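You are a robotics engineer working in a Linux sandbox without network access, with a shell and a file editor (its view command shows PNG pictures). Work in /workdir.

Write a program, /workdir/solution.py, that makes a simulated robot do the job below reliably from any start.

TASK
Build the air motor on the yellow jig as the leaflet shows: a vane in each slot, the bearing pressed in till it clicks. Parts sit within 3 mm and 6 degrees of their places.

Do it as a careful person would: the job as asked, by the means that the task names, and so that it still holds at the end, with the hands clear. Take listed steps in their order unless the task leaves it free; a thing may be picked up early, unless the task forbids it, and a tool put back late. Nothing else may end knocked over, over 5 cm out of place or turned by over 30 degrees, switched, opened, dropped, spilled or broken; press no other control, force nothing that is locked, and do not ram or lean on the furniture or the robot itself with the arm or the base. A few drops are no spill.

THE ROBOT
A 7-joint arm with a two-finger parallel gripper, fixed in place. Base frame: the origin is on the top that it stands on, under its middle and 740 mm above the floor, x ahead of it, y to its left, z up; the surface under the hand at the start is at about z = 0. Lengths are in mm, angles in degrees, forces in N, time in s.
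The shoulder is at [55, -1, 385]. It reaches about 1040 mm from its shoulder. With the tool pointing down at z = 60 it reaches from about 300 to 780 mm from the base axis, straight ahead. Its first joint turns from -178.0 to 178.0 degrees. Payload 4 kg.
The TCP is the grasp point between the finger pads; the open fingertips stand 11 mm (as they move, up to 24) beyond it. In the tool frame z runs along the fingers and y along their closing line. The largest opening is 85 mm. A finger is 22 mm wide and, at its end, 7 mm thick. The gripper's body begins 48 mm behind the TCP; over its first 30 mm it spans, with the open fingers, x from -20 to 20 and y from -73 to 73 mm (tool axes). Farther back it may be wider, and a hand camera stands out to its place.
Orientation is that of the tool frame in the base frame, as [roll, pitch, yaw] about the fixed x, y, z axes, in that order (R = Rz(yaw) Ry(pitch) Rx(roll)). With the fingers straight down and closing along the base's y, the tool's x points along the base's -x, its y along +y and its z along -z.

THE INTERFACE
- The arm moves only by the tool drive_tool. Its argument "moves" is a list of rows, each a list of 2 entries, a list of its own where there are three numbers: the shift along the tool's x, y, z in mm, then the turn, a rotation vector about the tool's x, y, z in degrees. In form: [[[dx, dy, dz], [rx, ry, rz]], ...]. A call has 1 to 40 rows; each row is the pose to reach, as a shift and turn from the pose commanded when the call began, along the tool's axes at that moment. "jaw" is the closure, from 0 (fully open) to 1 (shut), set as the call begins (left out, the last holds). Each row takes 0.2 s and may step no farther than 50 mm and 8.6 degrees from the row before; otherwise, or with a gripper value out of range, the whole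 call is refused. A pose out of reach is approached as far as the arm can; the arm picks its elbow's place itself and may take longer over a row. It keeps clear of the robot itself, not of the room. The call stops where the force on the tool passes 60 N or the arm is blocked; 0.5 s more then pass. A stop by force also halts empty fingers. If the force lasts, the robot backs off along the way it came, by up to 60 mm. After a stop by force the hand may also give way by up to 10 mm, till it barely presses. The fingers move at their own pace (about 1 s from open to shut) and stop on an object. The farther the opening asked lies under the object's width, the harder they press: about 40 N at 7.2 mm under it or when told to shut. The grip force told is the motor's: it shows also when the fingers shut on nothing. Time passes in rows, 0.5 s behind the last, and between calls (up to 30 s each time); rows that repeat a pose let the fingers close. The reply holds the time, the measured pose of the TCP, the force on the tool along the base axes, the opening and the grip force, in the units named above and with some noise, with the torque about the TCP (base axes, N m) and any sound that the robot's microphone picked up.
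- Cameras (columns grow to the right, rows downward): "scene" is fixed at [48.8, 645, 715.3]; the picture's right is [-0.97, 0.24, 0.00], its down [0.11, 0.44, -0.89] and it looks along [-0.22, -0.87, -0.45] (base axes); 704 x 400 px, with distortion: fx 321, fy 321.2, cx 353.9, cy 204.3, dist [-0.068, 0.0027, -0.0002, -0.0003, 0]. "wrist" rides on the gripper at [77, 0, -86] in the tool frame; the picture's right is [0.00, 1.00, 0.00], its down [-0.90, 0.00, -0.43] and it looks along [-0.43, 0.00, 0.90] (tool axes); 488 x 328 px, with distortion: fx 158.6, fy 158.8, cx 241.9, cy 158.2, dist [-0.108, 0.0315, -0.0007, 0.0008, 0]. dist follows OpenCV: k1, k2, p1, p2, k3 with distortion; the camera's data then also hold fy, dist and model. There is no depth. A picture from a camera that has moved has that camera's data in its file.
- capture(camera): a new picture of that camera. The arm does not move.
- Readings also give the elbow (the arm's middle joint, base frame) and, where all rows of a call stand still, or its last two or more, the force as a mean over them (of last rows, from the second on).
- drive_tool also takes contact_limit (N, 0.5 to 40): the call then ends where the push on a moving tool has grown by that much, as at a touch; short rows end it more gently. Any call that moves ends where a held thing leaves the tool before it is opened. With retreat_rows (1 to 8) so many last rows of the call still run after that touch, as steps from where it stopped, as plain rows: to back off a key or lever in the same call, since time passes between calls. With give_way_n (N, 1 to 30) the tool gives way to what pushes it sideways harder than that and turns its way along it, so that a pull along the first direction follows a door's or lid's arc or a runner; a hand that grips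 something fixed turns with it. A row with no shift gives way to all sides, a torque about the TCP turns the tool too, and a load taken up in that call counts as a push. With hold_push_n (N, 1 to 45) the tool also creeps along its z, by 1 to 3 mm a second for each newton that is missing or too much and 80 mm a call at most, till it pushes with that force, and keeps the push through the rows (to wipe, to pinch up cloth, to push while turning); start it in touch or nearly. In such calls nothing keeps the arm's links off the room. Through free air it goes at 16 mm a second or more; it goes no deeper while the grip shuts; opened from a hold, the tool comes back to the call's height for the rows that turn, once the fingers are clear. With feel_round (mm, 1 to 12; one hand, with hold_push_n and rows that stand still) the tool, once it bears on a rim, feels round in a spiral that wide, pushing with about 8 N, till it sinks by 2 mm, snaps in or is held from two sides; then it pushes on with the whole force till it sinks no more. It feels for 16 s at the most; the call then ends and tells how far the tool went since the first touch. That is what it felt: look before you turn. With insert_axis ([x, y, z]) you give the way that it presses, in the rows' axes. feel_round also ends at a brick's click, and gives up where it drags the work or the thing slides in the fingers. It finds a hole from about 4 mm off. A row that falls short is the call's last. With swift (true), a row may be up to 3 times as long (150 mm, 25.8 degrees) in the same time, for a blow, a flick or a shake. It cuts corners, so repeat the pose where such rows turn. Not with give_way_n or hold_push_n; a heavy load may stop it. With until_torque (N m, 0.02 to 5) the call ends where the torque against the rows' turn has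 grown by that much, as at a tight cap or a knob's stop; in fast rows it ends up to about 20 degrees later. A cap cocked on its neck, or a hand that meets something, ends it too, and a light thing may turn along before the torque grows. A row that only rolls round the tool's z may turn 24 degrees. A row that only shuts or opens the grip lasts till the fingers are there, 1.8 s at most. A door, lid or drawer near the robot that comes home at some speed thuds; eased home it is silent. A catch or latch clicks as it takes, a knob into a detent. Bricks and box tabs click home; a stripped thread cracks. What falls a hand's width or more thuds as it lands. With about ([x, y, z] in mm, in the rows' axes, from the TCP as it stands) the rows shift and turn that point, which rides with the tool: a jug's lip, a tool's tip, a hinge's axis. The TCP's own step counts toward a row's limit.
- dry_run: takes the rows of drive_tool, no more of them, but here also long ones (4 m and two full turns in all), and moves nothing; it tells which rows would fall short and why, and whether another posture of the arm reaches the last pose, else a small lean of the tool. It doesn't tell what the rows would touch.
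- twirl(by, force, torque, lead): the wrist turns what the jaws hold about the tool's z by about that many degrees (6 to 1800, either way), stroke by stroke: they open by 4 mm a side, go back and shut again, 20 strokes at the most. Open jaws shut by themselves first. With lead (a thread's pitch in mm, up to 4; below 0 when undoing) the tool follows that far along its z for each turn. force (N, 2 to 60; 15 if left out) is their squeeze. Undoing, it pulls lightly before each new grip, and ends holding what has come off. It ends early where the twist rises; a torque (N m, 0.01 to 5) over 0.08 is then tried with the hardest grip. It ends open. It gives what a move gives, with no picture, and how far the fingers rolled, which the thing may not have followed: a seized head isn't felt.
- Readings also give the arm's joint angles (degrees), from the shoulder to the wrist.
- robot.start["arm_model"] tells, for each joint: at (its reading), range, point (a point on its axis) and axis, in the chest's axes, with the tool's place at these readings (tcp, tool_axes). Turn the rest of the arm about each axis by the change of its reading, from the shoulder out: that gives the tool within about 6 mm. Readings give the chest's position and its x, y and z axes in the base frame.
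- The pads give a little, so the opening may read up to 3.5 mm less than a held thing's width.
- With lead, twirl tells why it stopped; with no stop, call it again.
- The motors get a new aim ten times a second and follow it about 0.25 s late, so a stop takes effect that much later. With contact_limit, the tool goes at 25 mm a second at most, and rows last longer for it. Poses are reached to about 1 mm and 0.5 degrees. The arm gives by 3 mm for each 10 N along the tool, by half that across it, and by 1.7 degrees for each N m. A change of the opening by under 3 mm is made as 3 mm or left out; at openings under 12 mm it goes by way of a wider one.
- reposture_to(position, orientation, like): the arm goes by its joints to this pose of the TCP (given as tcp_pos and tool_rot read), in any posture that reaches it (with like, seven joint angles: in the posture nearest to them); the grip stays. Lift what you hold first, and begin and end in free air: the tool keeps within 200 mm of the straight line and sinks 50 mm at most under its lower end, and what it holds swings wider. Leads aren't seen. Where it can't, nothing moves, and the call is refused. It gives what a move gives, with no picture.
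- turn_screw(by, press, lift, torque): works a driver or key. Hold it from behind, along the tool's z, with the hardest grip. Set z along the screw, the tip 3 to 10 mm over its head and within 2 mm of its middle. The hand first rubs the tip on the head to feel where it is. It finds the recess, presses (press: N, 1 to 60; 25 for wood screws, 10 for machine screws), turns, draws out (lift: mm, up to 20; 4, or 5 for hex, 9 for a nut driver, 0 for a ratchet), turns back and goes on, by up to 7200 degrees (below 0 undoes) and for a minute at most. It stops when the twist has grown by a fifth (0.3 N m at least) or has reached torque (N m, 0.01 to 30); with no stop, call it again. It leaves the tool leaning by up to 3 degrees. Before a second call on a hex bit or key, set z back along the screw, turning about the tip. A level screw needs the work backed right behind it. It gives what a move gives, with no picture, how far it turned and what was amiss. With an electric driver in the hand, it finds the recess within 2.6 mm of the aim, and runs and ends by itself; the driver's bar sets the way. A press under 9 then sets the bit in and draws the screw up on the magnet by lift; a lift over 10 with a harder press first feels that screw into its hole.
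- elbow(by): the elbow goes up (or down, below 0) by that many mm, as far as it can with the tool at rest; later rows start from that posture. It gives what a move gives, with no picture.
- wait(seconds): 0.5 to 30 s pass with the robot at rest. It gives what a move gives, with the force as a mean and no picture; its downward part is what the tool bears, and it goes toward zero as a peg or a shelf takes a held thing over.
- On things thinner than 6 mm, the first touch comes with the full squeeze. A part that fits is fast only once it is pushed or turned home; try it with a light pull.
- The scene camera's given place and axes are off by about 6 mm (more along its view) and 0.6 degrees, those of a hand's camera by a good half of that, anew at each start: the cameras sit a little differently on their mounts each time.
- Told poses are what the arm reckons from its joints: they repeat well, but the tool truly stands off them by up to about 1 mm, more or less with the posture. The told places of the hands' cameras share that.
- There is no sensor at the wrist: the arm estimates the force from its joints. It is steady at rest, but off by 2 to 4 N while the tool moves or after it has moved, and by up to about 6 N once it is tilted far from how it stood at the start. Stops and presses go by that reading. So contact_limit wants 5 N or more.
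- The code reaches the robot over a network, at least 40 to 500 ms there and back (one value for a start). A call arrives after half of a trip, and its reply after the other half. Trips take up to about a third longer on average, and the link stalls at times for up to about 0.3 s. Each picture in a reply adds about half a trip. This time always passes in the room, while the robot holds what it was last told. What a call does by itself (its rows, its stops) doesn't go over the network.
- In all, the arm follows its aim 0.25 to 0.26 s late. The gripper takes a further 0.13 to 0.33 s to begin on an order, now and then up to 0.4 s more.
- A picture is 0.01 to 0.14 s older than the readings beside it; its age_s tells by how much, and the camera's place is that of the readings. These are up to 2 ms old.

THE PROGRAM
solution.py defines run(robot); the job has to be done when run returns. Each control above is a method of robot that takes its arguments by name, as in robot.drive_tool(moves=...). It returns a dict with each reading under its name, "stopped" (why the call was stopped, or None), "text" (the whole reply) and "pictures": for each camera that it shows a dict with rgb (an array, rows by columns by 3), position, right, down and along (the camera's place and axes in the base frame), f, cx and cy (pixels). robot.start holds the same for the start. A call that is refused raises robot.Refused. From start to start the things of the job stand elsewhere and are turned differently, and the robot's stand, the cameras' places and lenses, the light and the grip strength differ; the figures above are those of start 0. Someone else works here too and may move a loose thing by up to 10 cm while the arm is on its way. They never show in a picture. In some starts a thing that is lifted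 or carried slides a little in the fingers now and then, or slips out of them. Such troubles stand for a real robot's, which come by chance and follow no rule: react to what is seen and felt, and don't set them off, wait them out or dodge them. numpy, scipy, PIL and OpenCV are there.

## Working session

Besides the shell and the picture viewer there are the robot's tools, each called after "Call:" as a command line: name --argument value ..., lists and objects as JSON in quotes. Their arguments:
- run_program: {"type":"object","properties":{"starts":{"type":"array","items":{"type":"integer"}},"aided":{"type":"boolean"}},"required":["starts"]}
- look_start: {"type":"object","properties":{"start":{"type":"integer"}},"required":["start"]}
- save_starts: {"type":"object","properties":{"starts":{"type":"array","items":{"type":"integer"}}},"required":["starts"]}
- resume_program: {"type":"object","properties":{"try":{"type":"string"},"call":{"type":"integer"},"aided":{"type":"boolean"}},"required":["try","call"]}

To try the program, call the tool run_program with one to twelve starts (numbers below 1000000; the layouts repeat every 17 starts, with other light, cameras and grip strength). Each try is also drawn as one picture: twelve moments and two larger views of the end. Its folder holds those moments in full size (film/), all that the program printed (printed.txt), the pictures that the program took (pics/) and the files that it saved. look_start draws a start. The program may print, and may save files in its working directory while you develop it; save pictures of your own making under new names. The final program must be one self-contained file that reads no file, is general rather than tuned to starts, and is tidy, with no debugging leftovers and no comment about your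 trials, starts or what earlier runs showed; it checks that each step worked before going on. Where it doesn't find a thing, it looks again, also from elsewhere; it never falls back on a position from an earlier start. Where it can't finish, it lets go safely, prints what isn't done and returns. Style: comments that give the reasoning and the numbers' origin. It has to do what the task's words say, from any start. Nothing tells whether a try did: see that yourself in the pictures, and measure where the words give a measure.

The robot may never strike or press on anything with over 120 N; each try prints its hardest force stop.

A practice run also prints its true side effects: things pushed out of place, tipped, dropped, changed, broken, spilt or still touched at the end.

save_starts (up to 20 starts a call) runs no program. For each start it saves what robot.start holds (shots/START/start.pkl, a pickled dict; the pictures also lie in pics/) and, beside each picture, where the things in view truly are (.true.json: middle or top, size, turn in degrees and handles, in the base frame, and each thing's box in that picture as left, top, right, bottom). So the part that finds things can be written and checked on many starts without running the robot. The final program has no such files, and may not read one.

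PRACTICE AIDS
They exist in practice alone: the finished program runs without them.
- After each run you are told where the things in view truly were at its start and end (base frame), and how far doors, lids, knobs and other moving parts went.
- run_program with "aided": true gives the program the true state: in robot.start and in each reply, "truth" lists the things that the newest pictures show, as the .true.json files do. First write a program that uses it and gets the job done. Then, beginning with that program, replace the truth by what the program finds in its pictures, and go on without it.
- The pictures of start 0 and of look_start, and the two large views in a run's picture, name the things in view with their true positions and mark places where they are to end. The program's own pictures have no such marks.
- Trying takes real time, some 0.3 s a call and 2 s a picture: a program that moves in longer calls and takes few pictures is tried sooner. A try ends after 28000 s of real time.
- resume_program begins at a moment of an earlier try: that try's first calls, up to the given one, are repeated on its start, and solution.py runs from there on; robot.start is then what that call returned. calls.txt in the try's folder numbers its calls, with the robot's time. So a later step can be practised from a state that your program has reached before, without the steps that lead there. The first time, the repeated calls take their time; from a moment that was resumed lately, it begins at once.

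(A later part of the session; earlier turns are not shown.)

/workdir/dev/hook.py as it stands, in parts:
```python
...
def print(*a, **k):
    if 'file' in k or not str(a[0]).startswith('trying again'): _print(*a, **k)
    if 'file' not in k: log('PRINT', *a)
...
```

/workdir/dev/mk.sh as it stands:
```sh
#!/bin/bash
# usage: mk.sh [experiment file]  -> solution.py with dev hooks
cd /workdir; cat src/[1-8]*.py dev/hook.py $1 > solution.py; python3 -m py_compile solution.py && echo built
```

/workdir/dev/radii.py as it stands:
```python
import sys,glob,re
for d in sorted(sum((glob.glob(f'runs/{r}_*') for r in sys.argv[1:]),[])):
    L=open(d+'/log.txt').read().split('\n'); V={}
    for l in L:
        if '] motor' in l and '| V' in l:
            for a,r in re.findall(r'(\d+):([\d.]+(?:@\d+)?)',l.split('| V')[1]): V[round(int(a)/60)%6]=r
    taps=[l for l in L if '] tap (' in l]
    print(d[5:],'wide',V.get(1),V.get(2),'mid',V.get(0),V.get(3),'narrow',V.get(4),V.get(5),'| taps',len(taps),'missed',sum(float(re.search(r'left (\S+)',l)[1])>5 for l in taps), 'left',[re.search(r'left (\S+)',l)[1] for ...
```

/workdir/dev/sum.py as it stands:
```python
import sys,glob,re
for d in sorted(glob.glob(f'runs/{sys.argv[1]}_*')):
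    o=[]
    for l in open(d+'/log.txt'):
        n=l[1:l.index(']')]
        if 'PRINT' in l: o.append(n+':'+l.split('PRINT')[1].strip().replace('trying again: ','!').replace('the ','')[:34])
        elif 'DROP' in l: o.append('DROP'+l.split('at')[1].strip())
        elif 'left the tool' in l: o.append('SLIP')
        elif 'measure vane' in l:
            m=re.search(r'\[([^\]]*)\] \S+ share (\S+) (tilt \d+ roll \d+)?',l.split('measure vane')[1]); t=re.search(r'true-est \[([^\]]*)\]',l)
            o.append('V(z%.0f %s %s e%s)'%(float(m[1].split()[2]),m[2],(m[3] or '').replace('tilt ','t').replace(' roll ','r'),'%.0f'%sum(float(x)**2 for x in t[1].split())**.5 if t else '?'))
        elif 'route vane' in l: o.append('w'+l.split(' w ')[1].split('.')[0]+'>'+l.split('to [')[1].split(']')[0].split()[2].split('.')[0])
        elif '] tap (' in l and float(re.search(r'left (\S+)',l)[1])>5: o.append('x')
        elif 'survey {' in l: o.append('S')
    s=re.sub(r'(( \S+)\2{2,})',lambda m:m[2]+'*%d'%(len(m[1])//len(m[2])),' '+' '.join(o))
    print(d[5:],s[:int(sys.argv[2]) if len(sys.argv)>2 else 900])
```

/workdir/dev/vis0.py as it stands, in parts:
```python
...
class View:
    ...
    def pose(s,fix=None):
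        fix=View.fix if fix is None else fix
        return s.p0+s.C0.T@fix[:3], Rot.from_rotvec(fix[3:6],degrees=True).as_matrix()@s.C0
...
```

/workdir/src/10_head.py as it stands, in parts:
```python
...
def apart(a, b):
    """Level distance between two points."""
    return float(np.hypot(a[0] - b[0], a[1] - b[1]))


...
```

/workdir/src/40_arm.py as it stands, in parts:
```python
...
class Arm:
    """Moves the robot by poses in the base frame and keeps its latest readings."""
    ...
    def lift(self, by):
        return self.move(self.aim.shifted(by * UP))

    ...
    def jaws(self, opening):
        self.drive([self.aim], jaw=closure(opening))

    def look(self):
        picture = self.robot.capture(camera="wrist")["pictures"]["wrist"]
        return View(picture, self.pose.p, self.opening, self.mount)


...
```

Call:
run_program --starts '[9,17,4,19,1,6]' --aided true

```text
start 9: the program ran to its end; ended at 607 s after 253 calls; force stops 0; side effects: none; picture: runs/030_start9/film.png
truly, at the start (base frame, mm): slotted rotor middle [591.0, -278.0, 18.0], turned -124.0 degrees; motor cylinder middle [362.0, -192.0, 19.0], turned 38.0 degrees; fibre vane middle [507.0, -423.0, 25.0], turned 78.0 degrees; fibre vane middle [543.0, -430.0, 25.0], turned 78.0 degrees; fibre vane middle [578.0, -438.0, 25.0], turned 78.0 degrees; fibre vane middle [613.0, -445.0, 25.0], turned 78.0 degrees; fibre vane middle [648.0, -453.0, 25.0], turned 78.0 degrees; fibre vane middle [684.0, -460.0, 25.0], turned 78.0 degrees; end plate middle [504.0, -118.0, 8.0], turned 16.0 degrees; rotor bearing middle [695.0, -311.0, 4.0], turned 74.0 degrees
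truly, at the end (base frame, mm): slotted rotor middle [488.0, -219.0, 58.0], turned 12.0 degrees; motor cylinder middle [488.0, -219.0, 61.0], turned -45.0 degrees; end plate middle [488.0, -219.0, 88.0], turned -45.0 degrees; rotor bearing middle [488.0, -219.0, 92.0], turned 66.0 degrees; rotor block middle [389.0, -35.0, 15.0], turned -45.0 degrees; vane rack middle [595.0, -441.0, 10.0], turned -12.0 degrees; leaflet middle [742.0, -25.0, 133.0], turned -40.0 degrees
The motor is built.

start 17: the program ran to its end; ended at 510 s after 175 calls; force stops 0; side effects: none; picture: runs/030_start17/film.png
truly, at the start (base frame, mm): slotted rotor middle [591.0, -326.0, 38.0], turned -67.0 degrees; motor cylinder middle [387.0, -353.0, 19.0], turned 144.0 degrees; end plate middle [528.0, -187.0, 8.0], turned -117.0 degrees; rotor bearing middle [443.0, -565.0, 4.0], turned -164.0 degrees; rotor block middle [354.0, -71.0, 15.0], turned -45.0 degrees
truly, at the end (base frame, mm): motor cylinder middle [453.0, -255.0, 61.0], turned -47.0 degrees; end plate middle [528.0, -187.0, 8.0], turned -117.0 degrees; rotor bearing middle [443.0, -565.0, 4.0], turned -164.0 degrees; rotor block middle [354.0, -71.0, 15.0], turned -45.0 degrees; leaflet middle [705.0, -115.0, 133.0], turned -41.0 degrees
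Stopped: can't find the cylinder. Not done: cylinder, vanes, end plate, bearing, pressing the bearing in.

start 4: the program ran to its end; ended at 507 s after 228 calls; force stops 0; side effects: none; picture: runs/030_start4/film.png
truly, at the start (base frame, mm): slotted rotor middle [403.0, -97.0, 38.0], turned 35.0 degrees; motor cylinder middle [353.0, -239.0, 19.0], turned -158.0 degrees; fibre vane middle [497.0, -273.0, 25.0], turned 22.0 degrees; fibre vane middle [510.0, -307.0, 25.0], turned 22.0 degrees; fibre vane middle [524.0, -340.0, 25.0], turned 22.0 degrees; fibre vane middle [537.0, -374.0, 25.0], turned 22.0 degrees; fibre vane middle [550.0, -407.0, 25.0], turned 22.0 degrees; fibre vane middle [564.0, -441.0, 25.0], turned 22.0 degrees; end plate middle [476.0, 65.0, 8.0], turned -46.0 degrees; rotor bearing middle [502.0, -458.0, 4.0], turned -45.0 degrees; leaflet middle [703.0, 102.0, 133.0], turned -44.0 degrees; rotor block middle [389.0, 36.0, 15.0], turned -45.0 degrees
truly, at the end (base frame, mm): slotted rotor middle [488.0, -148.0, 58.0], turned 75.0 degrees; motor cylinder middle [487.0, -148.0, 61.0], turned -45.0 degrees; end plate middle [488.0, -149.0, 88.0], turned -46.0 degrees; rotor bearing middle [488.0, -149.0, 92.0], turned -44.0 degrees; rotor block middle [389.0, 36.0, 15.0], turned -45.0 degrees; vane rack middle [530.0, -357.0, 10.0], turned -68.0 degrees; leaflet middle [703.0, 102.0, 133.0], turned -44.0 degrees
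The motor is built.

start 19: the program ran to its end; ended at 622 s after 231 calls; force stops 0; side effects: none; picture: runs/030_start19/film.png
truly, at the start (base frame, mm): slotted rotor middle [335.0, -153.0, 46.0], turned 58.0 degrees; motor cylinder middle [251.0, -202.0, 19.0], turned 54.0 degrees; fibre vane middle [519.0, -232.0, 25.0], turned 46.0 degrees; fibre vane middle [545.0, -257.0, 25.0], turned 46.0 degrees; fibre vane middle [571.0, -282.0, 25.0], turned 46.0 degrees; fibre vane middle [597.0, -307.0, 25.0], turned 46.0 degrees; fibre vane middle [623.0, -332.0, 25.0], turned 46.0 degrees; fibre vane middle [649.0, -357.0, 25.0], turned 46.0 degrees; end plate middle [366.0, -316.0, 8.0], turned 174.0 degrees; rotor bearing middle [533.0, -64.0, 4.0], turned -140.0 degrees; leaflet middle [538.0, 120.0, 133.0], turned -43.0 degrees; rotor block middle [283.0, 0.0, 15.0], turned -45.0 degrees; vane rack middle [584.0, -295.0, 10.0], turned -44.0 degrees
truly, at the end (base frame, mm): slotted rotor middle [382.0, -184.0, 58.0], turned 136.0 degrees; motor cylinder middle [382.0, -184.0, 61.0], turned -45.0 degrees; end plate middle [382.0, -184.0, 88.0], turned -46.0 degrees; rotor bearing middle [382.0, -184.0, 92.0], turned 175.0 degrees; rotor block middle [283.0, 0.0, 15.0], turned -45.0 degrees; vane rack middle [584.0, -294.0, 10.0], turned -44.0 degrees; leaflet middle [538.0, 120.0, 133.0], turned -43.0 degrees
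The motor is built.

start 1: the program ran to its end; ended at 614 s after 273 calls; force stops 0; side effects: none; picture: runs/030_start1/film.png
truly, at the start (base frame, mm): slotted rotor middle [381.0, -291.0, 38.0], turned -26.0 degrees; motor cylinder middle [483.0, 52.0, 19.0], turned -14.0 degrees; fibre vane middle [565.0, -343.0, 25.0], turned 73.0 degrees; fibre vane middle [599.0, -354.0, 25.0], turned 73.0 degrees; fibre vane middle [634.0, -364.0, 25.0], turned 73.0 degrees; fibre vane middle [668.0, -374.0, 25.0], turned 73.0 degrees; fibre vane middle [703.0, -384.0, 25.0], turned 73.0 degrees; fibre vane middle [737.0, -395.0, 25.0], turned 73.0 degrees; end plate middle [542.0, -484.0, 8.0], turned 125.0 degrees; rotor bearing middle [483.0, -285.0, 4.0], turned -175.0 degrees; leaflet middle [755.0, 3.0, 133.0], turned -45.0 degrees; rotor block middle [354.0, 0.0, 15.0], turned -45.0 degrees
truly, at the end (base frame, mm): slotted rotor middle [453.0, -184.0, 58.0], turned 76.0 degrees; motor cylinder middle [452.0, -183.0, 61.0], turned -43.0 degrees; end plate middle [453.0, -184.0, 88.0], turned -46.0 degrees; rotor bearing middle [453.0, -184.0, 92.0], turned -157.0 degrees; rotor block middle [354.0, 0.0, 15.0], turned -45.0 degrees; vane rack middle [650.0, -369.0, 10.0], turned -17.0 degrees; leaflet middle [755.0, 3.0, 133.0], turned -45.0 degrees
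The motor is built.

start 6: the program ran to its end; ended at 827 s after 388 calls; force stops 0; side effects: none; picture: runs/030_start6/film.png
truly, at the start (base frame, mm): slotted rotor middle [538.0, -81.0, 38.0], turned -15.0 degrees; motor cylinder middle [522.0, 16.0, 19.0], turned -157.0 degrees; fibre vane middle [449.0, -213.0, 25.0], turned 59.0 degrees; fibre vane middle [480.0, -232.0, 25.0], turned 59.0 degrees; fibre vane middle [511.0, -250.0, 25.0], turned 59.0 degrees; fibre vane middle [541.0, -269.0, 25.0], turned 59.0 degrees; fibre vane middle [572.0, -288.0, 25.0], turned 59.0 degrees; fibre vane middle [603.0, -306.0, 25.0], turned 59.0 degrees; end plate middle [344.0, -130.0, 8.0], turned 80.0 degrees; rotor bearing middle [561.0, -157.0, 4.0], turned -95.0 degrees; vane rack middle [526.0, -260.0, 10.0], turned -31.0 degrees
truly, at the end (base frame, mm): slotted rotor middle [418.0, -78.0, 58.0], turned 15.0 degrees; motor cylinder middle [417.0, -77.0, 61.0], turned -44.0 degrees; end plate middle [418.0, -78.0, 88.0], turned -47.0 degrees; rotor bearing middle [418.0, -78.0, 92.0], turned -87.0 degrees; rotor block middle [318.0, 106.0, 15.0], turned -45.0 degrees; vane rack middle [526.0, -260.0, 10.0], turned -31.0 degrees; leaflet middle [578.0, 202.0, 133.0], turned -39.0 degrees
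The motor is built.
```

```bash
cd /workdir && python3 dev/sum.py 030 && python3 dev/radii.py 030; cut -c1-220 runs/030_start17/log.txt | head -50
```

```text
030_start1  S w3>51 w3>51 SLIP 36:!stopped in row 5: held thing left V(z25 0.94  e1) w3>51*3 w10>71 w10>71 71:The motor is built.
030_start17  S 30:!cylinder doesn't go in S S 65:Stopped: can't find cylinder. Not 
030_start19  S w3>51*4 w10>71 w10>71 64:The motor is built.
030_start4  S w3>51*4 w10>71 w10>71 62:The motor is built.
030_start6  S w3>51 SLIP 30:!stopped in row 17: held thing lef V(z20 0.43 t90r0 e52) S V(z10 0.89 t90r0 e1) V(z5 0.58 t90r90 e1) w38>5 V(z10 0.76 t90r90 e5) w3>109 x*20 w3>51*4 w10>71 SLIP 89:!stopped in row 5: held thing left 99:The motor is built.
030_start9  S w3>51*4 w10>71 w10>71 65:The motor is built.
030_start1 wide 17.7 13.3 mid 12.7 12.7 narrow 12.4 12.4 | taps 6 missed 0 left []
030_start17 wide None None mid None None narrow None None | taps 0 missed 0 left []
030_start19 wide 12.6 13.3 mid 12.0 13.5 narrow 13.3 12.6 | taps 6 missed 0 left []
030_start4 wide 12.4 13.3 mid 12.7 13.5 narrow 13.6 13.6 | taps 6 missed 0 left []
030_start6 wide 12.4 12.4 mid 13.5 12.7 narrow 13.6 14.3 | taps 26 missed 20 left []
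030_start9 wide 12.4 12.6 mid 12.8 12.7 narrow 12.4 12.6 | taps 6 missed 0 left []
[7]   elbow [-57.4, 43.0, -12.5, 97.7, -15.2, 46.1, 115.2] [-0.3  0.3 -0.5]
[8] jig [ 452.1 -254.8    0. ] 135.2 mount [-2.5  0.3 -5.4 -0.3 -0.2 -0.4] share 0.95
[16] survey {'rotor': [0.7, 0.65], 'cylinder': [0.86, 0.48], 'end plate': [0.88, 0.47], 'bearing': [0.6, 0.32], 'vane': [0.41, 0.34], 'rack': [0.74, 0.21], 'block': [0.84, 0.48]}
[18] measure rotor [ 589.7 -327.3   38. ] 53.7 share 0.81  | true-est [1.3 1.3 0. ] yaw -1 tilt 0 [0.81, 0.81, 0.44]
[18] route rotor w 35.4 56 to [ 452.1 -254.8   20. ] [(-20, 0), (63, 0)]
[18] take: left -0.6 err [-0.4  0.6 -0.6] F [-0.2, 0.5, -1.0]
[18]   shut 36.0
[19]   hold first share 0.74 shift [-0.6  0.8  0. ] turn [ 0.  -0.   0.6] | true-est [1.3 1.2 0. ] yaw -1 tilt 0
[19] set_in rotor 0 left 0.3 err [-0.2 -0.3] F [-0.2, -1.0, -0.6]
[21] measure rotor [ 451.1 -254.8   56.6] 14.7 share 0.91  | true-est [1.9 0.8 1.4] yaw 0 tilt 0 [0.91, 0.91, 0.57]
[23] measure cylinder [ 385.7 -353.6   19. ] 144.0 share 0.96  | true-est [1.3 0.6 0. ] yaw -0 tilt 0 [0.96, 0.96, 0.96]
[23] route cylinder w 54 74 to [ 452.1 -254.8   42. ] [(-79, 0), (78, 0)]
[23]   elbow [-43.9, 40.0, 8.5, 98.2, -8.0, 42.4, -81.2] [ 0.4 -0.1  0. ]
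[23] take: left -0.2 err [ 0.2  0.6 -0.2] F [-0.7, 1.3, 0.1]
[23]   shut 53.9
[24]   hold first share 0.69 shift [-0.4 -0.1 -0. ] turn [0. 0. 0.] | true-est [1.3 0.6 0. ] yaw -0 tilt 0
[24] set_in cylinder 0 left 0.2 err [0.3 0.3] F [-1.5, 1.8, -0.5]
[26] measure cylinder [ 451.7 -254.9   61.1] -51.8 share 0.82  | true-est [ 1.3 -0.1 -0.1] yaw 7 tilt 0 [0.82, 0.82, 0.45]
[26] route cylinder w 54 74 to [ 452.1 -254.8   42. ] [(41, 0), (48, 0)]
[26] take: left -0.0 err [-0.   0.5 -0. ] F [-0.5, 0.8, 1.8]
[26]   shut 53.9
[27]   hold first share 0.60 shift [ 0.9 -0.1 -0. ] turn [-0.   0.  -5.2] | true-est [ 1.3 -0.2 -0.1] yaw 7 tilt 0
[27] set_in cylinder 0 left 49.9 err [-0.6  0.2] F [1.4, 2.7, -2.2]
[27]   short: [-5.5  2.6 11. ] stopped in row 2: it sank and bears again, or is held from two sides; the commanded pose i [-54.8, 49.3, -32.4, 102.1, 38.4, 39.8, 16.0] 
[27]   felt: ['the tool went since the first touch: [-5.5, -3.1, -10.9]']
[27]   left 38.9 err [-5.2 -3.7]
[27]   short: [-0.6 -0.1 34. ] stopped in row 2: it sank and bears again, or is held from two sides; the commanded pose i [-52.9, 52.2, -28.6, 103.1, 40.3, 34.2, 13.5] 
[27]   felt: ['the tool went since the first touch: [-1.2, 0.5, -33.5]']
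[27]   left 4.9 err [-5.5 -3.6]
[28]   hold hover share 0.81 shift [-0.2  0.2 -0.7] turn [-0.8 -2.5 -0.9] | true-est [ 1.2 -0.1  0.2] yaw 7 tilt 0
[28] set_in cylinder 1 left 9.0 err [-5.4 -4. ] F [0.0, 0.0, -3.0]
[28]   short: [-0.4 -0.5  3.4] stopped in row 2: it sank and bears again, or is held from two sides; the commanded pose i [-51.9, 52.1, -27.9, 102.7, 39.8, 34.9, 15.3] 
[28]   felt: ['the tool went since the first touch: [-0.5, 0.3, -3.7]']
[28]   left 5.6 err [-5.9 -3.6]
[28]   felt: ['the tool went since the first touch: [-0.2, 0.0, 0.1]']
[28]   left 5.5 err [-5.9 -3.7]
[29]   hold hover share 0.83 shift [ 0.8 -0.1 -1.2] turn [-0.  -0.6 -0.7] | true-est [0.9 0.1 0. ] yaw 6 tilt 1
[29] set_in cylinder 2 left 6.2 err [-5.6 -3.3] F [1.2, 0.4, -3.6]
[29]   felt: ['the tool went since the first touch: [0.4, -0.6, -0.1]']
[29]   left 4.7 err [-4.9 -4. ]
[30]   hold hover share 0.86 shift [ 0.1  0.1 -1. ] turn [-0.5 -1.4 -1.2] | true-est [0.7 0.2 0.9] yaw 6 tilt 0
[30] PRINT trying again: the cylinder doesn't go in
[32] measure cylinder [ 468.7 -265.5  110. ] -47.3 share 0.47 tilt 90 roll 50 | true-est [-15.7  10.5 -49. ] yaw 0 tilt 0 [0.22, 0.17, 0.2, 0.19, 0.12, 0.47, 0.35]
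[40] survey {'cylinder': [0.51, 0.45], 'end plate': [0.87, 0.49], 'bearing': [0.58, 0.25], 'vane': [0.27, 0.26], 'rack': [0.58, 0.33], 'block': [0.84, 0.46]}
[42] measure cylinder [ 439.9 -243.6   26.6] -88.8 share 0.40 tilt 90 roll 33 | true-est [ 13.1 -11.4  34.4] yaw 42 tilt 0 [0.24, 0.18, 0.25, 0.22, 0.21, 0.4, 0.26]
[44] measure cylinder [ 447.  -244.5   45.8] 2.5 share 0.47 tilt 90 roll 41 | true-est [  6.  -10.5  15.2] yaw -50 tilt 0 [0.32, 0.28, 0.34, 0.37, 0.33, 0.47, 0.39]
[46] measure cylinder [-132.1 -236.9   41.1] -46.6 share 0.21 tilt 90 roll 25 | true-est [585.1 -18.1  19.9] yaw -0 tilt 0 [0.07, 0.06, 0.04, 0.05, -0.04, 0.21, 0.17]
[48] measure cylinder [377.5 -84.9  22.2] 46.8 share 0.34 tilt 90 roll 81 | true-est [  75.5 -170.1   38.8] yaw -94 tilt 0 [0.14, 0.1, 0.18, 0.13, 0.21, 0.34, 0.31]
[57] survey {'cylinder': [0.62, 0.54], 'end plate': [0.87, 0.44], 'bearing': [0.57, 0.32], 'vane': [0.3, 0.26], 'rack': [0.72, 0.46], 'block': [0.73, 0.41]}
[59] measure cylinder [ 790.4 -302.2   34.9] 44.6 share 0.40 tilt 90 roll 19 | true-est [-337.4   47.2   26.1] yaw -92 tilt 0 [0.15, 0.18, 0.17, 0.22, 0.16, 0.4, 0.3]
```

View /workdir/runs/030_start17/film.png

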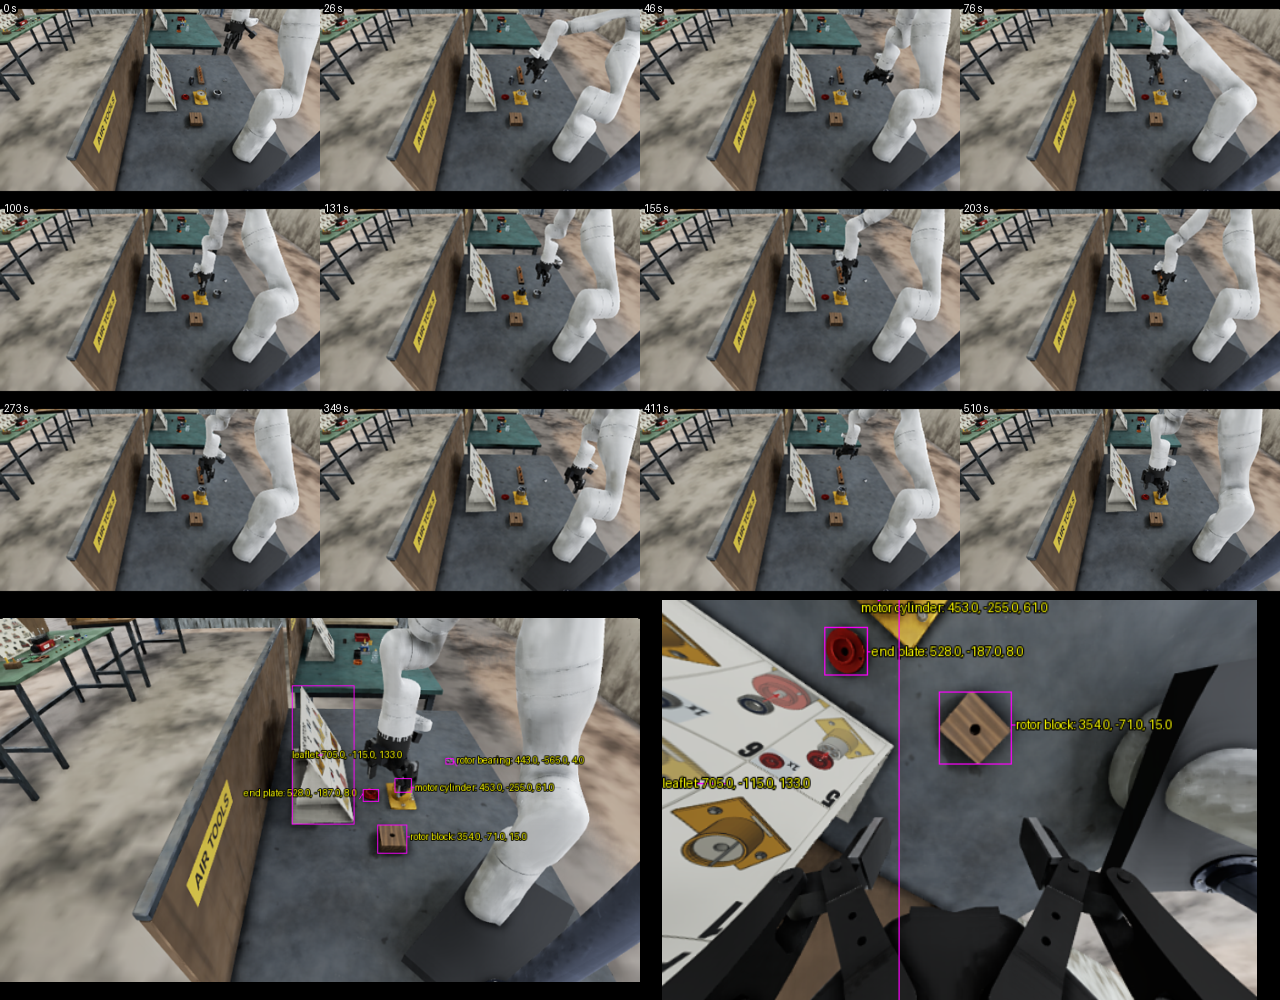

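```bash
cd /workdir && grep -E "motor \[|tap|SLIP|left the|turn " runs/030_start1/log.txt | grep -v hold | cut -c1-230 | head -24; echo; awk -F'[][]' '$2>=29 && $2<=62' runs/030_start6/log.txt | cut -c1-200 | grep -v "tap (" ; grep "tap (" runs/030_start6/log.txt | head -23 | cut -c1-80 | sed -n '2,4p;20,23p'; grep -E "measure rotor|hold|set_in" runs/030_start9/log.txt | head -4 | cut -c1-220
```

```text
[30] motor [ 0.  -0.1] yaw 1.6 share 0.90 [-3, 0, -3, -2, 1, -1] litter -0.01 | V 
[32] tap (0.0, 0.0) z 52 left 0.3 F [-3.1  0.2  1.5]
[34] motor [-0.3 -0.1] yaw 1.4 share 0.89 [44, -1, -2, -3, -1, -1] litter -0.01 | V 61:17.7
[36]   short: [128.6 -10.5 -23.7] stopped in row 5: the held thing left the tool; the commanded pose is now the measured one [-20.1, 65.0, 23.0, 61.2, -24.7, 58.2, -62.5] 
[36] PRINT trying again: stopped in row 5: the held thing left the tool; the commanded pose is now the measured one
[38] motor [-0.2 -0. ] yaw 1.7 share 0.88 [47, 0, -2, -3, 0, -1] litter -0.01 | V 61:17.7
[43] tap (0.0, 0.0) z 52 left 0.3 F [-0.4 -1.   1.6]
[45] motor [-0.2 -0. ] yaw 1.6 share 0.84 [45, 43, -3, -3, -1, -1] litter 0.00 | V 61:17.7 123:13.3
[47] tap (0.0, 0.0) z 52 left 0.0 F [-2.2 -1.2  0.2]
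[49] motor [-0.5 -0.3] yaw 1.1 share 0.87 [48, 52, -2, -3, 0, 48] litter -0.00 | V 61:17.7 123:13.3 358:12.7
[51] tap (0.0, 0.0) z 52 left 0.3 F [ 0.3 -0.9  1. ]
[53] motor [-0.5 -0.1] yaw 1.2 share 0.84 [47, 46, 56, -2, -1, 43] litter 0.01 | V 61:17.7 123:13.3 181:12.7 358:12.7
[55] tap (0.0, 0.0) z 71 left 0.3 F [ 1.  -0.9  0.4]
[57] motor [-0.6  0.1] yaw 1.3 share 0.84 [48, 50, 57, 41, -1, 48] litter 0.04 | V 61:17.7 123:13.3 181:12.7 238:12.4 358:12.7
[59] tap (0.0, 0.0) z 71 left 0.4 F [-0.2 -0.7 -0.3]
[61] motor [-0.4  0.3] yaw 1.0 share 0.86 [48, 53, 59, 33, 37, 44] litter 0.04 | V 61:17.7 123:13.3 181:12.7 238:12.4 299:12.4 358:12.7

[30] measure rack [ 526.6 -258.4    0. ] -31.2 share 0.92
[30] route vane w 3.0 14.0 to [420.7 -64.2  51.8] [(86, 0), (82, 0)]
[30] take: left 0.3 err [-0.9  0.1  0.3] F [0.0, 0.2, 0.0]
[30]   shut 3.1
[30]   short: [ 0.3 27.9 12.1] stopped in row 17: the held thing left the tool; the commanded pose is now the measured on [-28.7, 37.8, -27.0, 115.0, 30.2, 33.9, 52.6] 
[30] PRINT trying again: stopped in row 17: the held thing left the tool; the commanded pose is now the measured one
[32] motor [-0.2  0.1] yaw -1.7 share 0.86 [-2, -1, -3, -2, -3, -2] litter 0.00 | V 
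[34] measure rack [ 526.3 -258.5    0. ] -31.2 share 0.89
[37] measure vane [ 437.2 -203.2   20.5] -30.9 share 0.43 tilt 90 roll 0 | true-est [ 42.8 -28.8   4.5] yaw 90 tilt 0 [0.43, 0.43, 0.34]
[45] survey {'end plate': [0.86, 0.45], 'bearing': [0.49, 0.28], 'vane': [0.66, 0.24], 'rack': [0.61, 0.35], 'block': [0.79, 0.47]}
[48] measure vane [463.7 -67.8   9.5] 45.2 share 0.89 tilt 90 roll 0 | true-est [-0.7 -1.2  0.5] yaw -1 tilt 90 [0.89, 0.4]
[48] drag [24.7 24.7  0. ] lean 0 left 0.1
[48]   short: [-0.3  2.4 11.2]  [-8.3, 54.5, -1.3, 106.0, 3.0, 19.6, -10.2] 
[48]   dragged [ 24.1  22.6 -11.1] [-3.9, -4.3, 8.3] None
[48]   err [ 0.4  1.6 -1.8]
[50] motor [-0.2 -0.1] yaw -1.8 share 0.91 [-2, -1, -2, -3, -3, -2] litter -0.01 | V 
[52] measure rack [ 526.2 -258.5    0. ] -31.2 share 0.89
[55] measure vane [474.9 -57.    5. ] -48.3 share 0.58 tilt 90 roll 90 | true-est [ 1.1  0.  -0. ] yaw -89 tilt 90 [0.52, 0.58]
[55] route vane w 38.0 48.0 to [526.3  27.    5. ] [(49, 0), (11, 0)]
[55] take: left -1.1 err [ 0.6  1.9 -1.1] F [0.0, -0.1, 2.8]
[55]   shut 37.7
[57] motor [-0.5 -0.1] yaw -1.9 share 0.91 [-2, -2, -2, 2, -3, -2] litter 0.03 | V 
[59] measure rack [ 526.3 -258.4    0. ] -31.2 share 0.98
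[62] measure vane [533.2  11.3   9.5] 106.0 share 0.76 tilt 90 roll 90 | true-est [ 0.8 -1.3 -4.5] yaw 88 tilt 90 [0.49, 0.76]
[62] route vane w 3.0 14.0 to [413.2 -88.5 109. ] [(-73, -45), (91, 45)]
[62] take: left -0.5 err [ 0.4 -0.  -0.5] F [-1.3, 0.1, -1.3]
[62]   shut 3.1
[62]   elbow [-56.5, 47.6, -11.8, 110.5, -37.1, 54.1, 150.1] [ 0.   0.7 -0.3]
[62] tap (0.0, -0.8) z 109 left 9.4 F [-1.1 -0.3 -2.3]
[62] tap (0.0, 0.8) z 109 left 9.9 F [-2.1 -0.3 -1. ]
[62] tap (-1.3, 0.0) z 109 left 9.2 F [-1.6 -0.5  0.6]
[62] tap (-2.6, -0.8) z 109 left 8.3 F [-0.9 -0.2 -0.7]
[62] tap (-2.6, 0.8) z 109 left -0.0 F [-1.6 -0.5 -1.4]
[68] tap (0.0, 0.0) z 52 left -0.2 F [-1.6 -0.6 -1.1]
[72] tap (0.0, 0.0) z 52 left 0.1 F [-0.8  0.7 -0.1]
[18] measure rotor [ 590.8 -278.8   17.7] 56.3 share 0.71 tilt 90 roll 44 | true-est [0.2 0.8 0.3] yaw -0 tilt 90 [0.2, 0.19, 0.21, 0.16, 0.06, 0.71, 0.63]
[19]   hold first share 0.62 shift [-0.5  1.9 -0. ] turn [ 0.  -0.  -1.2] | true-est [ 0.2 -0.2  0.3] yaw -0 tilt 90
[21] measure rotor [ 417.3 -344.3   17.7] 84.5 share 0.78 tilt 90 roll 19 | true-est [ 0.7 -0.7  0.3] yaw 0 tilt 90 [0.18, 0.16, 0.16, 0.08, -0.01, 0.78, 0.7]
[22]   hold first share 0.54 shift [-2.3  2.8  2.3] turn [0.6 0.  0.7] | true-est [ 0.7 -0.   0.3] yaw 0 tilt 90
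```

```bash
cd /workdir && grep -l "] turn " runs/*/log.txt; for f in $(grep -l "] turn " runs/*/log.txt | head -8); do echo $f; grep -E "\] (turn|motor)" $f | grep -B1 -A1 "] turn" | sed 's/share.*|//' | cut -c1-130 | head -12; done; cat dev/e9.py; python3 dev/radii.py 024 025 026 027 028 2>/dev/null | cut -c1-130
```

```text
runs/014_start0/log.txt
runs/015_start0/log.txt
runs/020_start4/log.txt
runs/020_start6/log.txt
runs/021_start0/log.txt
runs/021_start1/log.txt
runs/021_start2/log.txt
runs/021_start3/log.txt
runs/021_start4/log.txt
runs/021_start5/log.txt
runs/021_start6/log.txt
runs/021_start7/log.txt
runs/021_start8/log.txt
runs/021_start9/log.txt
runs/023_start10/log.txt
runs/023_start11/log.txt
runs/023_start12/log.txt
runs/023_start13/log.txt
runs/023_start14/log.txt
runs/023_start15/log.txt
runs/023_start16/log.txt
runs/023_start8/log.txt
runs/025_start1/log.txt
runs/025_start3/log.txt
runs/026_start1/log.txt
runs/026_start3/log.txt
runs/026_start4/log.txt
runs/026_start6/log.txt
runs/027_start0/log.txt
runs/027_start10/log.txt
runs/027_start11/log.txt
runs/027_start12/log.txt
runs/027_start16/log.txt
runs/027_start2/log.txt
runs/027_start5/log.txt
runs/027_start7/log.txt
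runs/028_start1/log.txt
runs/028_start15/log.txt
runs/028_start17/log.txt
runs/028_start18/log.txt
runs/028_start19/log.txt
runs/028_start3/log.txt
runs/028_start4/log.txt
runs/028_start6/log.txt
runs/030_start1/log.txt
runs/030_start17/log.txt
runs/030_start19/log.txt
runs/030_start4/log.txt
runs/030_start6/log.txt
runs/030_start9/log.txt
runs/014_start0/log.txt
[20]   hold first  true-est [0.2 0.1 0. ] yaw -0 tilt 0
[21]   hold hover  true-est [0.3 0.8 0. ] yaw 0 tilt 0
[26]   hold first  true-est [0.3 0.5 0. ] yaw 0 tilt 0
[27]   hold hover  true-est [-0.4  0.2 -0.2] yaw 0 tilt 0
[31] motor [-0.1 -0.2 20. ] yaw 0.0 share 0.87 [-0.5 -0.3 -0.2 -0.5 -0.4 -0.5]
runs/015_start0/log.txt
[20]   hold first  true-est [ 0.2 -0.2  0. ] yaw 0 tilt 0
[21]   hold hover  true-est [ 0.   0.7 -0.6] yaw 0 tilt 0
[26]   hold first  true-est [ 0.2  0.1 -0. ] yaw 1 tilt 0
[27]   hold hover  true-est [0.2 0.6 0.5] yaw 0 tilt 0
[31] motor [ 0.2  0.2 20. ] yaw 0.2 share 0.91 [-0.4 -0.3 -0.2 -0.5 -0.3 -0.4]
[34]   hold first  true-est [-0.1 -0.2 -0. ] yaw -0 tilt 1
[35]   hold hover  true-est [ 0.8 -0.4 -0.3] yaw -0 tilt 1
[37] motor [ 0.5  0.1 20. ] yaw -1.2 share 0.87 [-0.4  0.3 -0.2 -0.4 -0.4 -0.5]
[40] motor [ 0.4  0.1 20. ] yaw -0.9 share 0.84 [-0.4  0.3 -0.1 -0.5 -0.4 -0.3]
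[43]   hold first  true-est [ 0.3 -0.7 -0. ] yaw -0 tilt 2
[44]   hold hover  true-est [ 0.7 -0.7 -0.3] yaw -0 tilt 1
[46] motor [ 0.4 -0.1 20. ] yaw -0.7 share 0.77 [-0.4  0.3 -0.2 -0.5  0.5 -0.4]
runs/020_start4/log.txt
[19]   hold first  true-est [0.3 0.3 0. ] yaw 0 tilt 0
[20]   hold hover  true-est [-0.3  0.8 -0.7] yaw -0 tilt 0
[28] motor [-0.1  0.4 20. ] yaw -0.6 share 0.70 [-0.2  0.1  0.1  0.3 -0.   0.5]
runs/020_start6/log.txt
[19]   hold first  true-est [ 0.  -1.3  0. ] yaw -1 tilt 0
[20]   hold hover  true-est [ 0.6 -0.3  0.3] yaw -0 tilt 0
[28] motor [-0.1 -0.8 20. ] yaw 0.2 share 0.74 [-0.  -0.   0.3  0.   0.   0.5]
runs/021_start0/log.txt
[20]   hold first  true-est [ 0.  -0.3  0. ] yaw 0 tilt 0
[21]   hold hover  true-est [ 0.3  0.3 -0.1] yaw 0 tilt 0
[26]   hold first  true-est [ 0.1  0.  -0. ] yaw -0 tilt 0
[27]   hold hover  true-est [-0.4  0.1 -0.3] yaw -1 tilt 0
[31] motor [ 0.2  0.2 20. ] yaw -0.1  V 
--
[66] motor [ 0.8  0.4 20. ] yaw 1.8  V 60:13.6 119:13.6 180:13.5 241:12.4 299:12.4 356:12.7
[69]   hold first  true-est [0.3 0.1 0.5] yaw 1 tilt 0
[70]   hold hover  true-est [-0.2  0.3  0.1] yaw 0 tilt 0
[75]   hold first  true-est [ 0.   0.4 -0. ] yaw -10 tilt 0
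[76]   hold hover  true-est [ 0.1 -0.1 -0.2] yaw -11 tilt 0
runs/021_start1/log.txt
[19]   hold first  true-est [0.1 0.  0. ] yaw 0 tilt 0
[20]   hold hover  true-est [-0.4 -0.4  0.2] yaw -1 tilt 0
[25]   hold first  true-est [0.8 0.8 0. ] yaw 1 tilt 0
[26]   hold hover  true-est [ 0.3 -0.1  0.3] yaw 2 tilt 0
[30] motor [-0.1 -0.3 20. ] yaw -0.6  V 
runs/021_start2/log.txt
[19]   hold first  true-est [ 0.3 -0.1 -0.4] yaw -0 tilt 0
[20]   hold hover  true-est [-0.5  0.8 -0.7] yaw -0 tilt 0
[25]   hold first  true-est [ 0.4 -0.2 -0. ] yaw -1 tilt 0
[26]   hold hover  true-est [-0.9 -1.1  0.7] yaw -0 tilt 0
[30] motor [-0.1 -0.3 20. ] yaw 0.5  V 
--
[93] motor [ 0.6 -0.8 20. ] yaw 8.0  V 61:12.6 119:12.4 180:14.1 243:13.6 302:12.4 356:13.5
[96]   hold first  true-est [ 0.2  0.3 -0.5] yaw 1 tilt 0
[97]   hold hover  true-est [ 0.1 -0.4 -0.5] yaw 3 tilt 0
[102]   hold first  true-est [-0.4  0.5  0. ] yaw -7 tilt 0
[103]   hold hover  true-est [ 0.4 -0.3  0.5] yaw -7 tilt 0
runs/021_start3/log.txt
[19]   hold first  true-est [-0.   0.4 -0. ] yaw 0 tilt 0
[20]   hold hover  true-est [ 0.4  0.5 -0.7] yaw 0 tilt 0
[25]   hold first  true-est [ 0.1 -0.1 -0. ] yaw 0 tilt 0
[26]   hold hover  true-est [-0.   0.   0.2] yaw 1 tilt 0
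[30] motor [-0.3 -0.4 20. ] yaw -0.0  V 
def run(robot):
    a = Arm(robot); f = Fitter(a); b = f.bench; rack = b.locate('rack'); J = b.jig
    left = [k for k in range(6) if apart((rack @ RACK_SLOTS[k]).p, SHOULDER) < 705]
    res = []
    for n in range(21):
        if not left: break
        k = left[0]; pose = rack @ RACK_SLOTS[k]; name, depth = [('face', 4.5), ('face', 12), ('edge', 10)][n % 3]
        if name == 'face': G = [Grip(3., 14., hand([6.5, 0, 38 - depth + tip_reach(3)], h), 0) for h in (0, 180)]
        else: G = [Grip(10., 22., hand([0, 0, 38 - depth + tip_reach(10)], h), 0) for h in (90, 270)]
        g = min(G, key=lambda g: strain(pose @ g.pose))
        try:
            f.take(VANE, pose, g); F = a.reply['grasp_force']
            f.carry(standing(*J([0, 13, 47]), pose.yaw + 40)); v = a.look('h')
            t = truth(v, VANE, a.pose @ f.held)
            f.tap_in(pose)
            log('RES', n, name, depth, 'F', F, t)
        except Trouble as e:
            log('RES', n, name, depth, 'F', F, 'DROP', e); left.pop(0); f.let_go()
            v = look_down_on(a, (J.p + pose.p) / 2, 300)
            log('RES   strays', [(t['centre'], t['tilt']) for t in v.truth if t['name'] == 'fibre vane' and not (abs(t['centre'][2] - 25) < 1 and t['tilt'] < 5)])
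    a.move(a.raised(a.aim, 150.0), jaw=0.0)
024_start11 wide None None mid None None narrow None None | taps 0 missed 0 left []
025_start1 wide 16.5 17.7 mid 14.1 14.9 narrow 13.6 13.3 | taps 7 missed 1 left []
025_start3 wide 13.9 18.4 mid 15.0 16.0 narrow 13.9 12.5 | taps 7 missed 1 left []
026_start1 wide None None mid None None narrow None None | taps 0 missed 0 left []
026_start3 wide None None mid None None narrow None None | taps 0 missed 0 left []
026_start4 wide None None mid None None narrow None None | taps 0 missed 0 left []
026_start6 wide None None mid None None narrow None None | taps 0 missed 0 left []
027_start0 wide None None mid None None narrow None None | taps 0 missed 0 left []
027_start10 wide None None mid None None narrow None None | taps 0 missed 0 left []
027_start11 wide None None mid None None narrow None None | taps 0 missed 0 left []
027_start12 wide None None mid None None narrow None None | taps 0 missed 0 left []
027_start16 wide None None mid None None narrow None None | taps 0 missed 0 left []
027_start2 wide None None mid None None narrow None None | taps 0 missed 0 left []
027_start5 wide None None mid None None narrow None None | taps 0 missed 0 left []
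027_start7 wide None None mid None None narrow None None | taps 0 missed 0 left []
028_start1 wide 12.6 13.2 mid 14.1 13.5 narrow 13.6 12.4 | taps 7 missed 1 left ['32.4', '-0.1', '-0.1', '-0.5', '-0.4']
028_start15 wide 12.6 13.3 mid 12.0 12.7 narrow 12.6 12.4 | taps 6 missed 0 left ['0.1', '-0.4', '-0.1', '-0.3']
028_start17 wide 14.6 14.3 mid None None narrow 12.6 13.3 | taps 22 missed 15 left ['33.6', '33.2', '-0.3', '31.8', '32.9', '32.7'
028_start18 wide 13.3 12.6 mid 13.5 12.0 narrow 12.6 13.3 | taps 6 missed 0 left ['-0.1', '-0.2', '-0.3', '-0.5']
028_start19 wide None None mid None None narrow None None | taps 0 missed 0 left []
028_start3 wide 12.5 12.5 mid 13.0 13.0 narrow 13.9 13.0 | taps 7 missed 0 left ['-0.2', '0.2', '0.5', '-0.2']
028_start4 wide None None mid None None narrow None None | taps 0 missed 0 left []
028_start6 wide 13.2 12.4 mid 13.5 14.1 narrow 13.3 14.6 | taps 6 missed 0 left ['-0.4', '0.0', '-0.1', '-0.4']
```

```bash
cd /workdir && grep -E "route vane|shut|take:|PRINT|short" runs/028_start17/log.txt | sed -n '5,32p' | cut -c1-170; grep -n "jaw" runs/030_start1/calls.txt | sed -n '28,44p' | cut -c1-150
```

```text
[32] route vane w 3.0 14.0 to [ 464.  -251.6   47.3] [(80, 0), (46, 0)]
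[32] take: left 0.3 err [-0.  -0.3  0.3] F [0.3, 1.8, 0.7]
[32]   shut 2.8
[32]   short: [ 42.7 161.4  55.7] stopped in row 4: the held thing left the tool; the commanded pose is now the measured one [-42.0, 61.2, -7.6, 62.3, 8.1, 56.7, 74.2] 
[32] PRINT trying again: stopped in row 4: the held thing left the tool; the commanded pose is now the measured one
[39] route vane w 3.0 14.0 to [ 464.  -251.4   47.3] [(80, 0), (47, 0)]
[39] take: left -0.6 err [-0.7  0.3 -0.6] F [0.4, -0.3, 0.2]
[39]   shut 3.1
[39]   short: [ 41.6 160.2  55.7] stopped in row 4: the held thing left the tool; the commanded pose is now the measured one [-29.8, 61.3, 19.9, 63.5, -20.5, 58.0, 90.7] 
[39] PRINT trying again: stopped in row 4: the held thing left the tool; the commanded pose is now the measured one
[57] route vane w 10.0 21.0 to [ 439.5 -258.3  109. ] [(39, 45), (138, -45)]
[57] take: left 0.5 err [-0.1  0.2  0.5] F [-0.9, 1.1, 1.4]
[57]   shut 9.9
[62] route vane w 3.0 14.0 to [ 464.  -251.2   47.3] [(81, 0), (49, 0)]
[62] take: left 0.0 err [-0.6  0.2  0. ] F [-1.1, 1.3, 0.4]
[62]   shut 2.8
[62]   short: [ 50.7 208.1  58.4] stopped in row 3: the held thing left the tool; the commanded pose is now the measured one [-41.2, 68.1, -4.7, 46.0, 4.9, 66.0, 79.0] 
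[62] PRINT trying again: stopped in row 3: the held thing left the tool; the commanded pose is now the measured one
[69] route vane w 3.0 14.0 to [ 464.  -251.3   47.3] [(81, 0), (49, 0)]
[69] take: left -0.4 err [ 0.5  0.2 -0.4] F [0.1, 1.0, 0.9]
[69]   shut 2.8
[69]   short: [ 50.1 202.   56.2] stopped in row 4: the held thing left the tool; the commanded pose is now the measured one [-38.6, 66.7, 2.3, 48.5, -2.3, 64.6, 81.6] 
[69] PRINT trying again: stopped in row 4: the held thing left the tool; the commanded pose is now the measured one
[76] route vane w 3.0 14.0 to [ 463.9 -251.3   47.3] [(81, 0), (49, 0)]
[76] take: left 0.0 err [-0.7  0.2  0. ] F [0.6, 1.1, 1.5]
[76]   shut 2.8
[76]   short: [ 53.8 204.1  55.4] stopped in row 4: the held thing left the tool; the commanded pose is now the measured one [-36.4, 67.2, 8.8, 47.2, -9.0, 65.9, 84.4] 
[76] PRINT trying again: stopped in row 4: the held thing left the tool; the commanded pose is now the measured one
```

```bash
cd /workdir && ls runs/030_start1 | head -5; grep -c . runs/030_start1/calls.txt; awk '/capture/{n++} n>=32 && n<=33' runs/030_start1/calls.txt | cut -c1-200
```

```text
calls.txt
film
film.png
log.txt
pics
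273
89 197.3 s capture
90 199.7 s drive_tool
91 201.1 s drive_tool
92 205.6 s drive_tool
93 206.9 s drive_tool
94 211.0 s drive_tool
95 215.5 s drive_tool
96 219.1 s drive_tool
97 220.2 s drive_tool
98 221.8 s drive_tool
99 225.6 s drive_tool
100 225.6 s capture
101 229.2 s drive_tool
```

```bash
cd /workdir && cat > dev/e15.py <<'EOF'
def show_v(a, tag):
    v = a.look(tag)
    R = [t for t in v.truth if t['name'] == 'slotted rotor']; V = [t for t in v.truth if t['name'] == 'fibre vane' and apart(t['centre'], a.pose.p) < 40]
    print(tag, 'tcp', a.pose.p, 'w', a.opening, 'F', a.reply['wrist_force'], [t['centre'] for t in R], [(t['centre'], t['yaw'], t['tilt']) for t in V])
def run(robot):
    a = Arm(robot)
    show_v(a, 'before')
    a.jaws(14.0); show_v(a, 'open')
    a.lift(30); show_v(a, 'up')
EOF
dev/mk.sh dev/e15.py
```

```text
built
```

Call:
resume_program --try "030_start1" --call 96 --aided true

```text
start 1: the program ran to its end; ended at 222 s after 5 calls; force stops 0; side effects: none; picture: runs/031_start1/film.png
truly, at the start (base frame, mm): slotted rotor middle [381.0, -291.0, 38.0], turned -26.0 degrees; motor cylinder middle [483.0, 52.0, 19.0], turned -14.0 degrees; fibre vane middle [565.0, -343.0, 25.0], turned 73.0 degrees; fibre vane middle [599.0, -354.0, 25.0], turned 73.0 degrees; fibre vane middle [634.0, -364.0, 25.0], turned 73.0 degrees; fibre vane middle [668.0, -374.0, 25.0], turned 73.0 degrees; fibre vane middle [703.0, -384.0, 25.0], turned 73.0 degrees; fibre vane middle [737.0, -395.0, 25.0], turned 73.0 degrees; end plate middle [542.0, -484.0, 8.0], turned 125.0 degrees; rotor bearing middle [483.0, -285.0, 4.0], turned -175.0 degrees; leaflet middle [755.0, 3.0, 133.0], turned -45.0 degrees; rotor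 block middle [354.0, 0.0, 15.0], turned -45.0 degrees
truly, at the end (base frame, mm): slotted rotor middle [452.0, -184.0, 58.0], turned 77.0 degrees; motor cylinder middle [452.0, -183.0, 61.0], turned -43.0 degrees; fibre vane middle [468.0, -179.0, 61.0], turned -162.0 degrees; fibre vane middle [599.0, -354.0, 25.0], turned 73.0 degrees; fibre vane middle [634.0, -364.0, 25.0], turned 73.0 degrees; fibre vane middle [668.0, -374.0, 25.0], turned 73.0 degrees; fibre vane middle [703.0, -384.0, 25.0], turned 73.0 degrees; end plate middle [542.0, -484.0, 8.0], turned 125.0 degrees; rotor bearing middle [483.0, -285.0, 4.0], turned -175.0 degrees; rotor block middle [354.0, 0.0, 15.0], turned -45.0 degrees; vane rack middle [651.0, -369.0, 10.0], turned -17.0 degrees; leaflet middle [755.0, 3.0, 133.0], turned -45.0 degrees
before tcp [ 470.5 -177.9  104.5] w 3.1 F [3.0, 0.7, 1.5] [] [([464.0, -180.0, 71.0], -164.0, 0)]
open tcp [ 470.5 -178.   104.6] w 14.1 F [2.1, 0.6, 1.1] [[452.0, -184.0, 58.0]] [([468.0, -179.0, 61.0], -162.0, 0)]
up tcp [ 470.6 -178.1  134.1] w 14.1 F [0.9, -1.1, -0.9] [[452.0, -184.0, 58.0]] [([468.0, -179.0, 61.0], -162.0, 0)]
```

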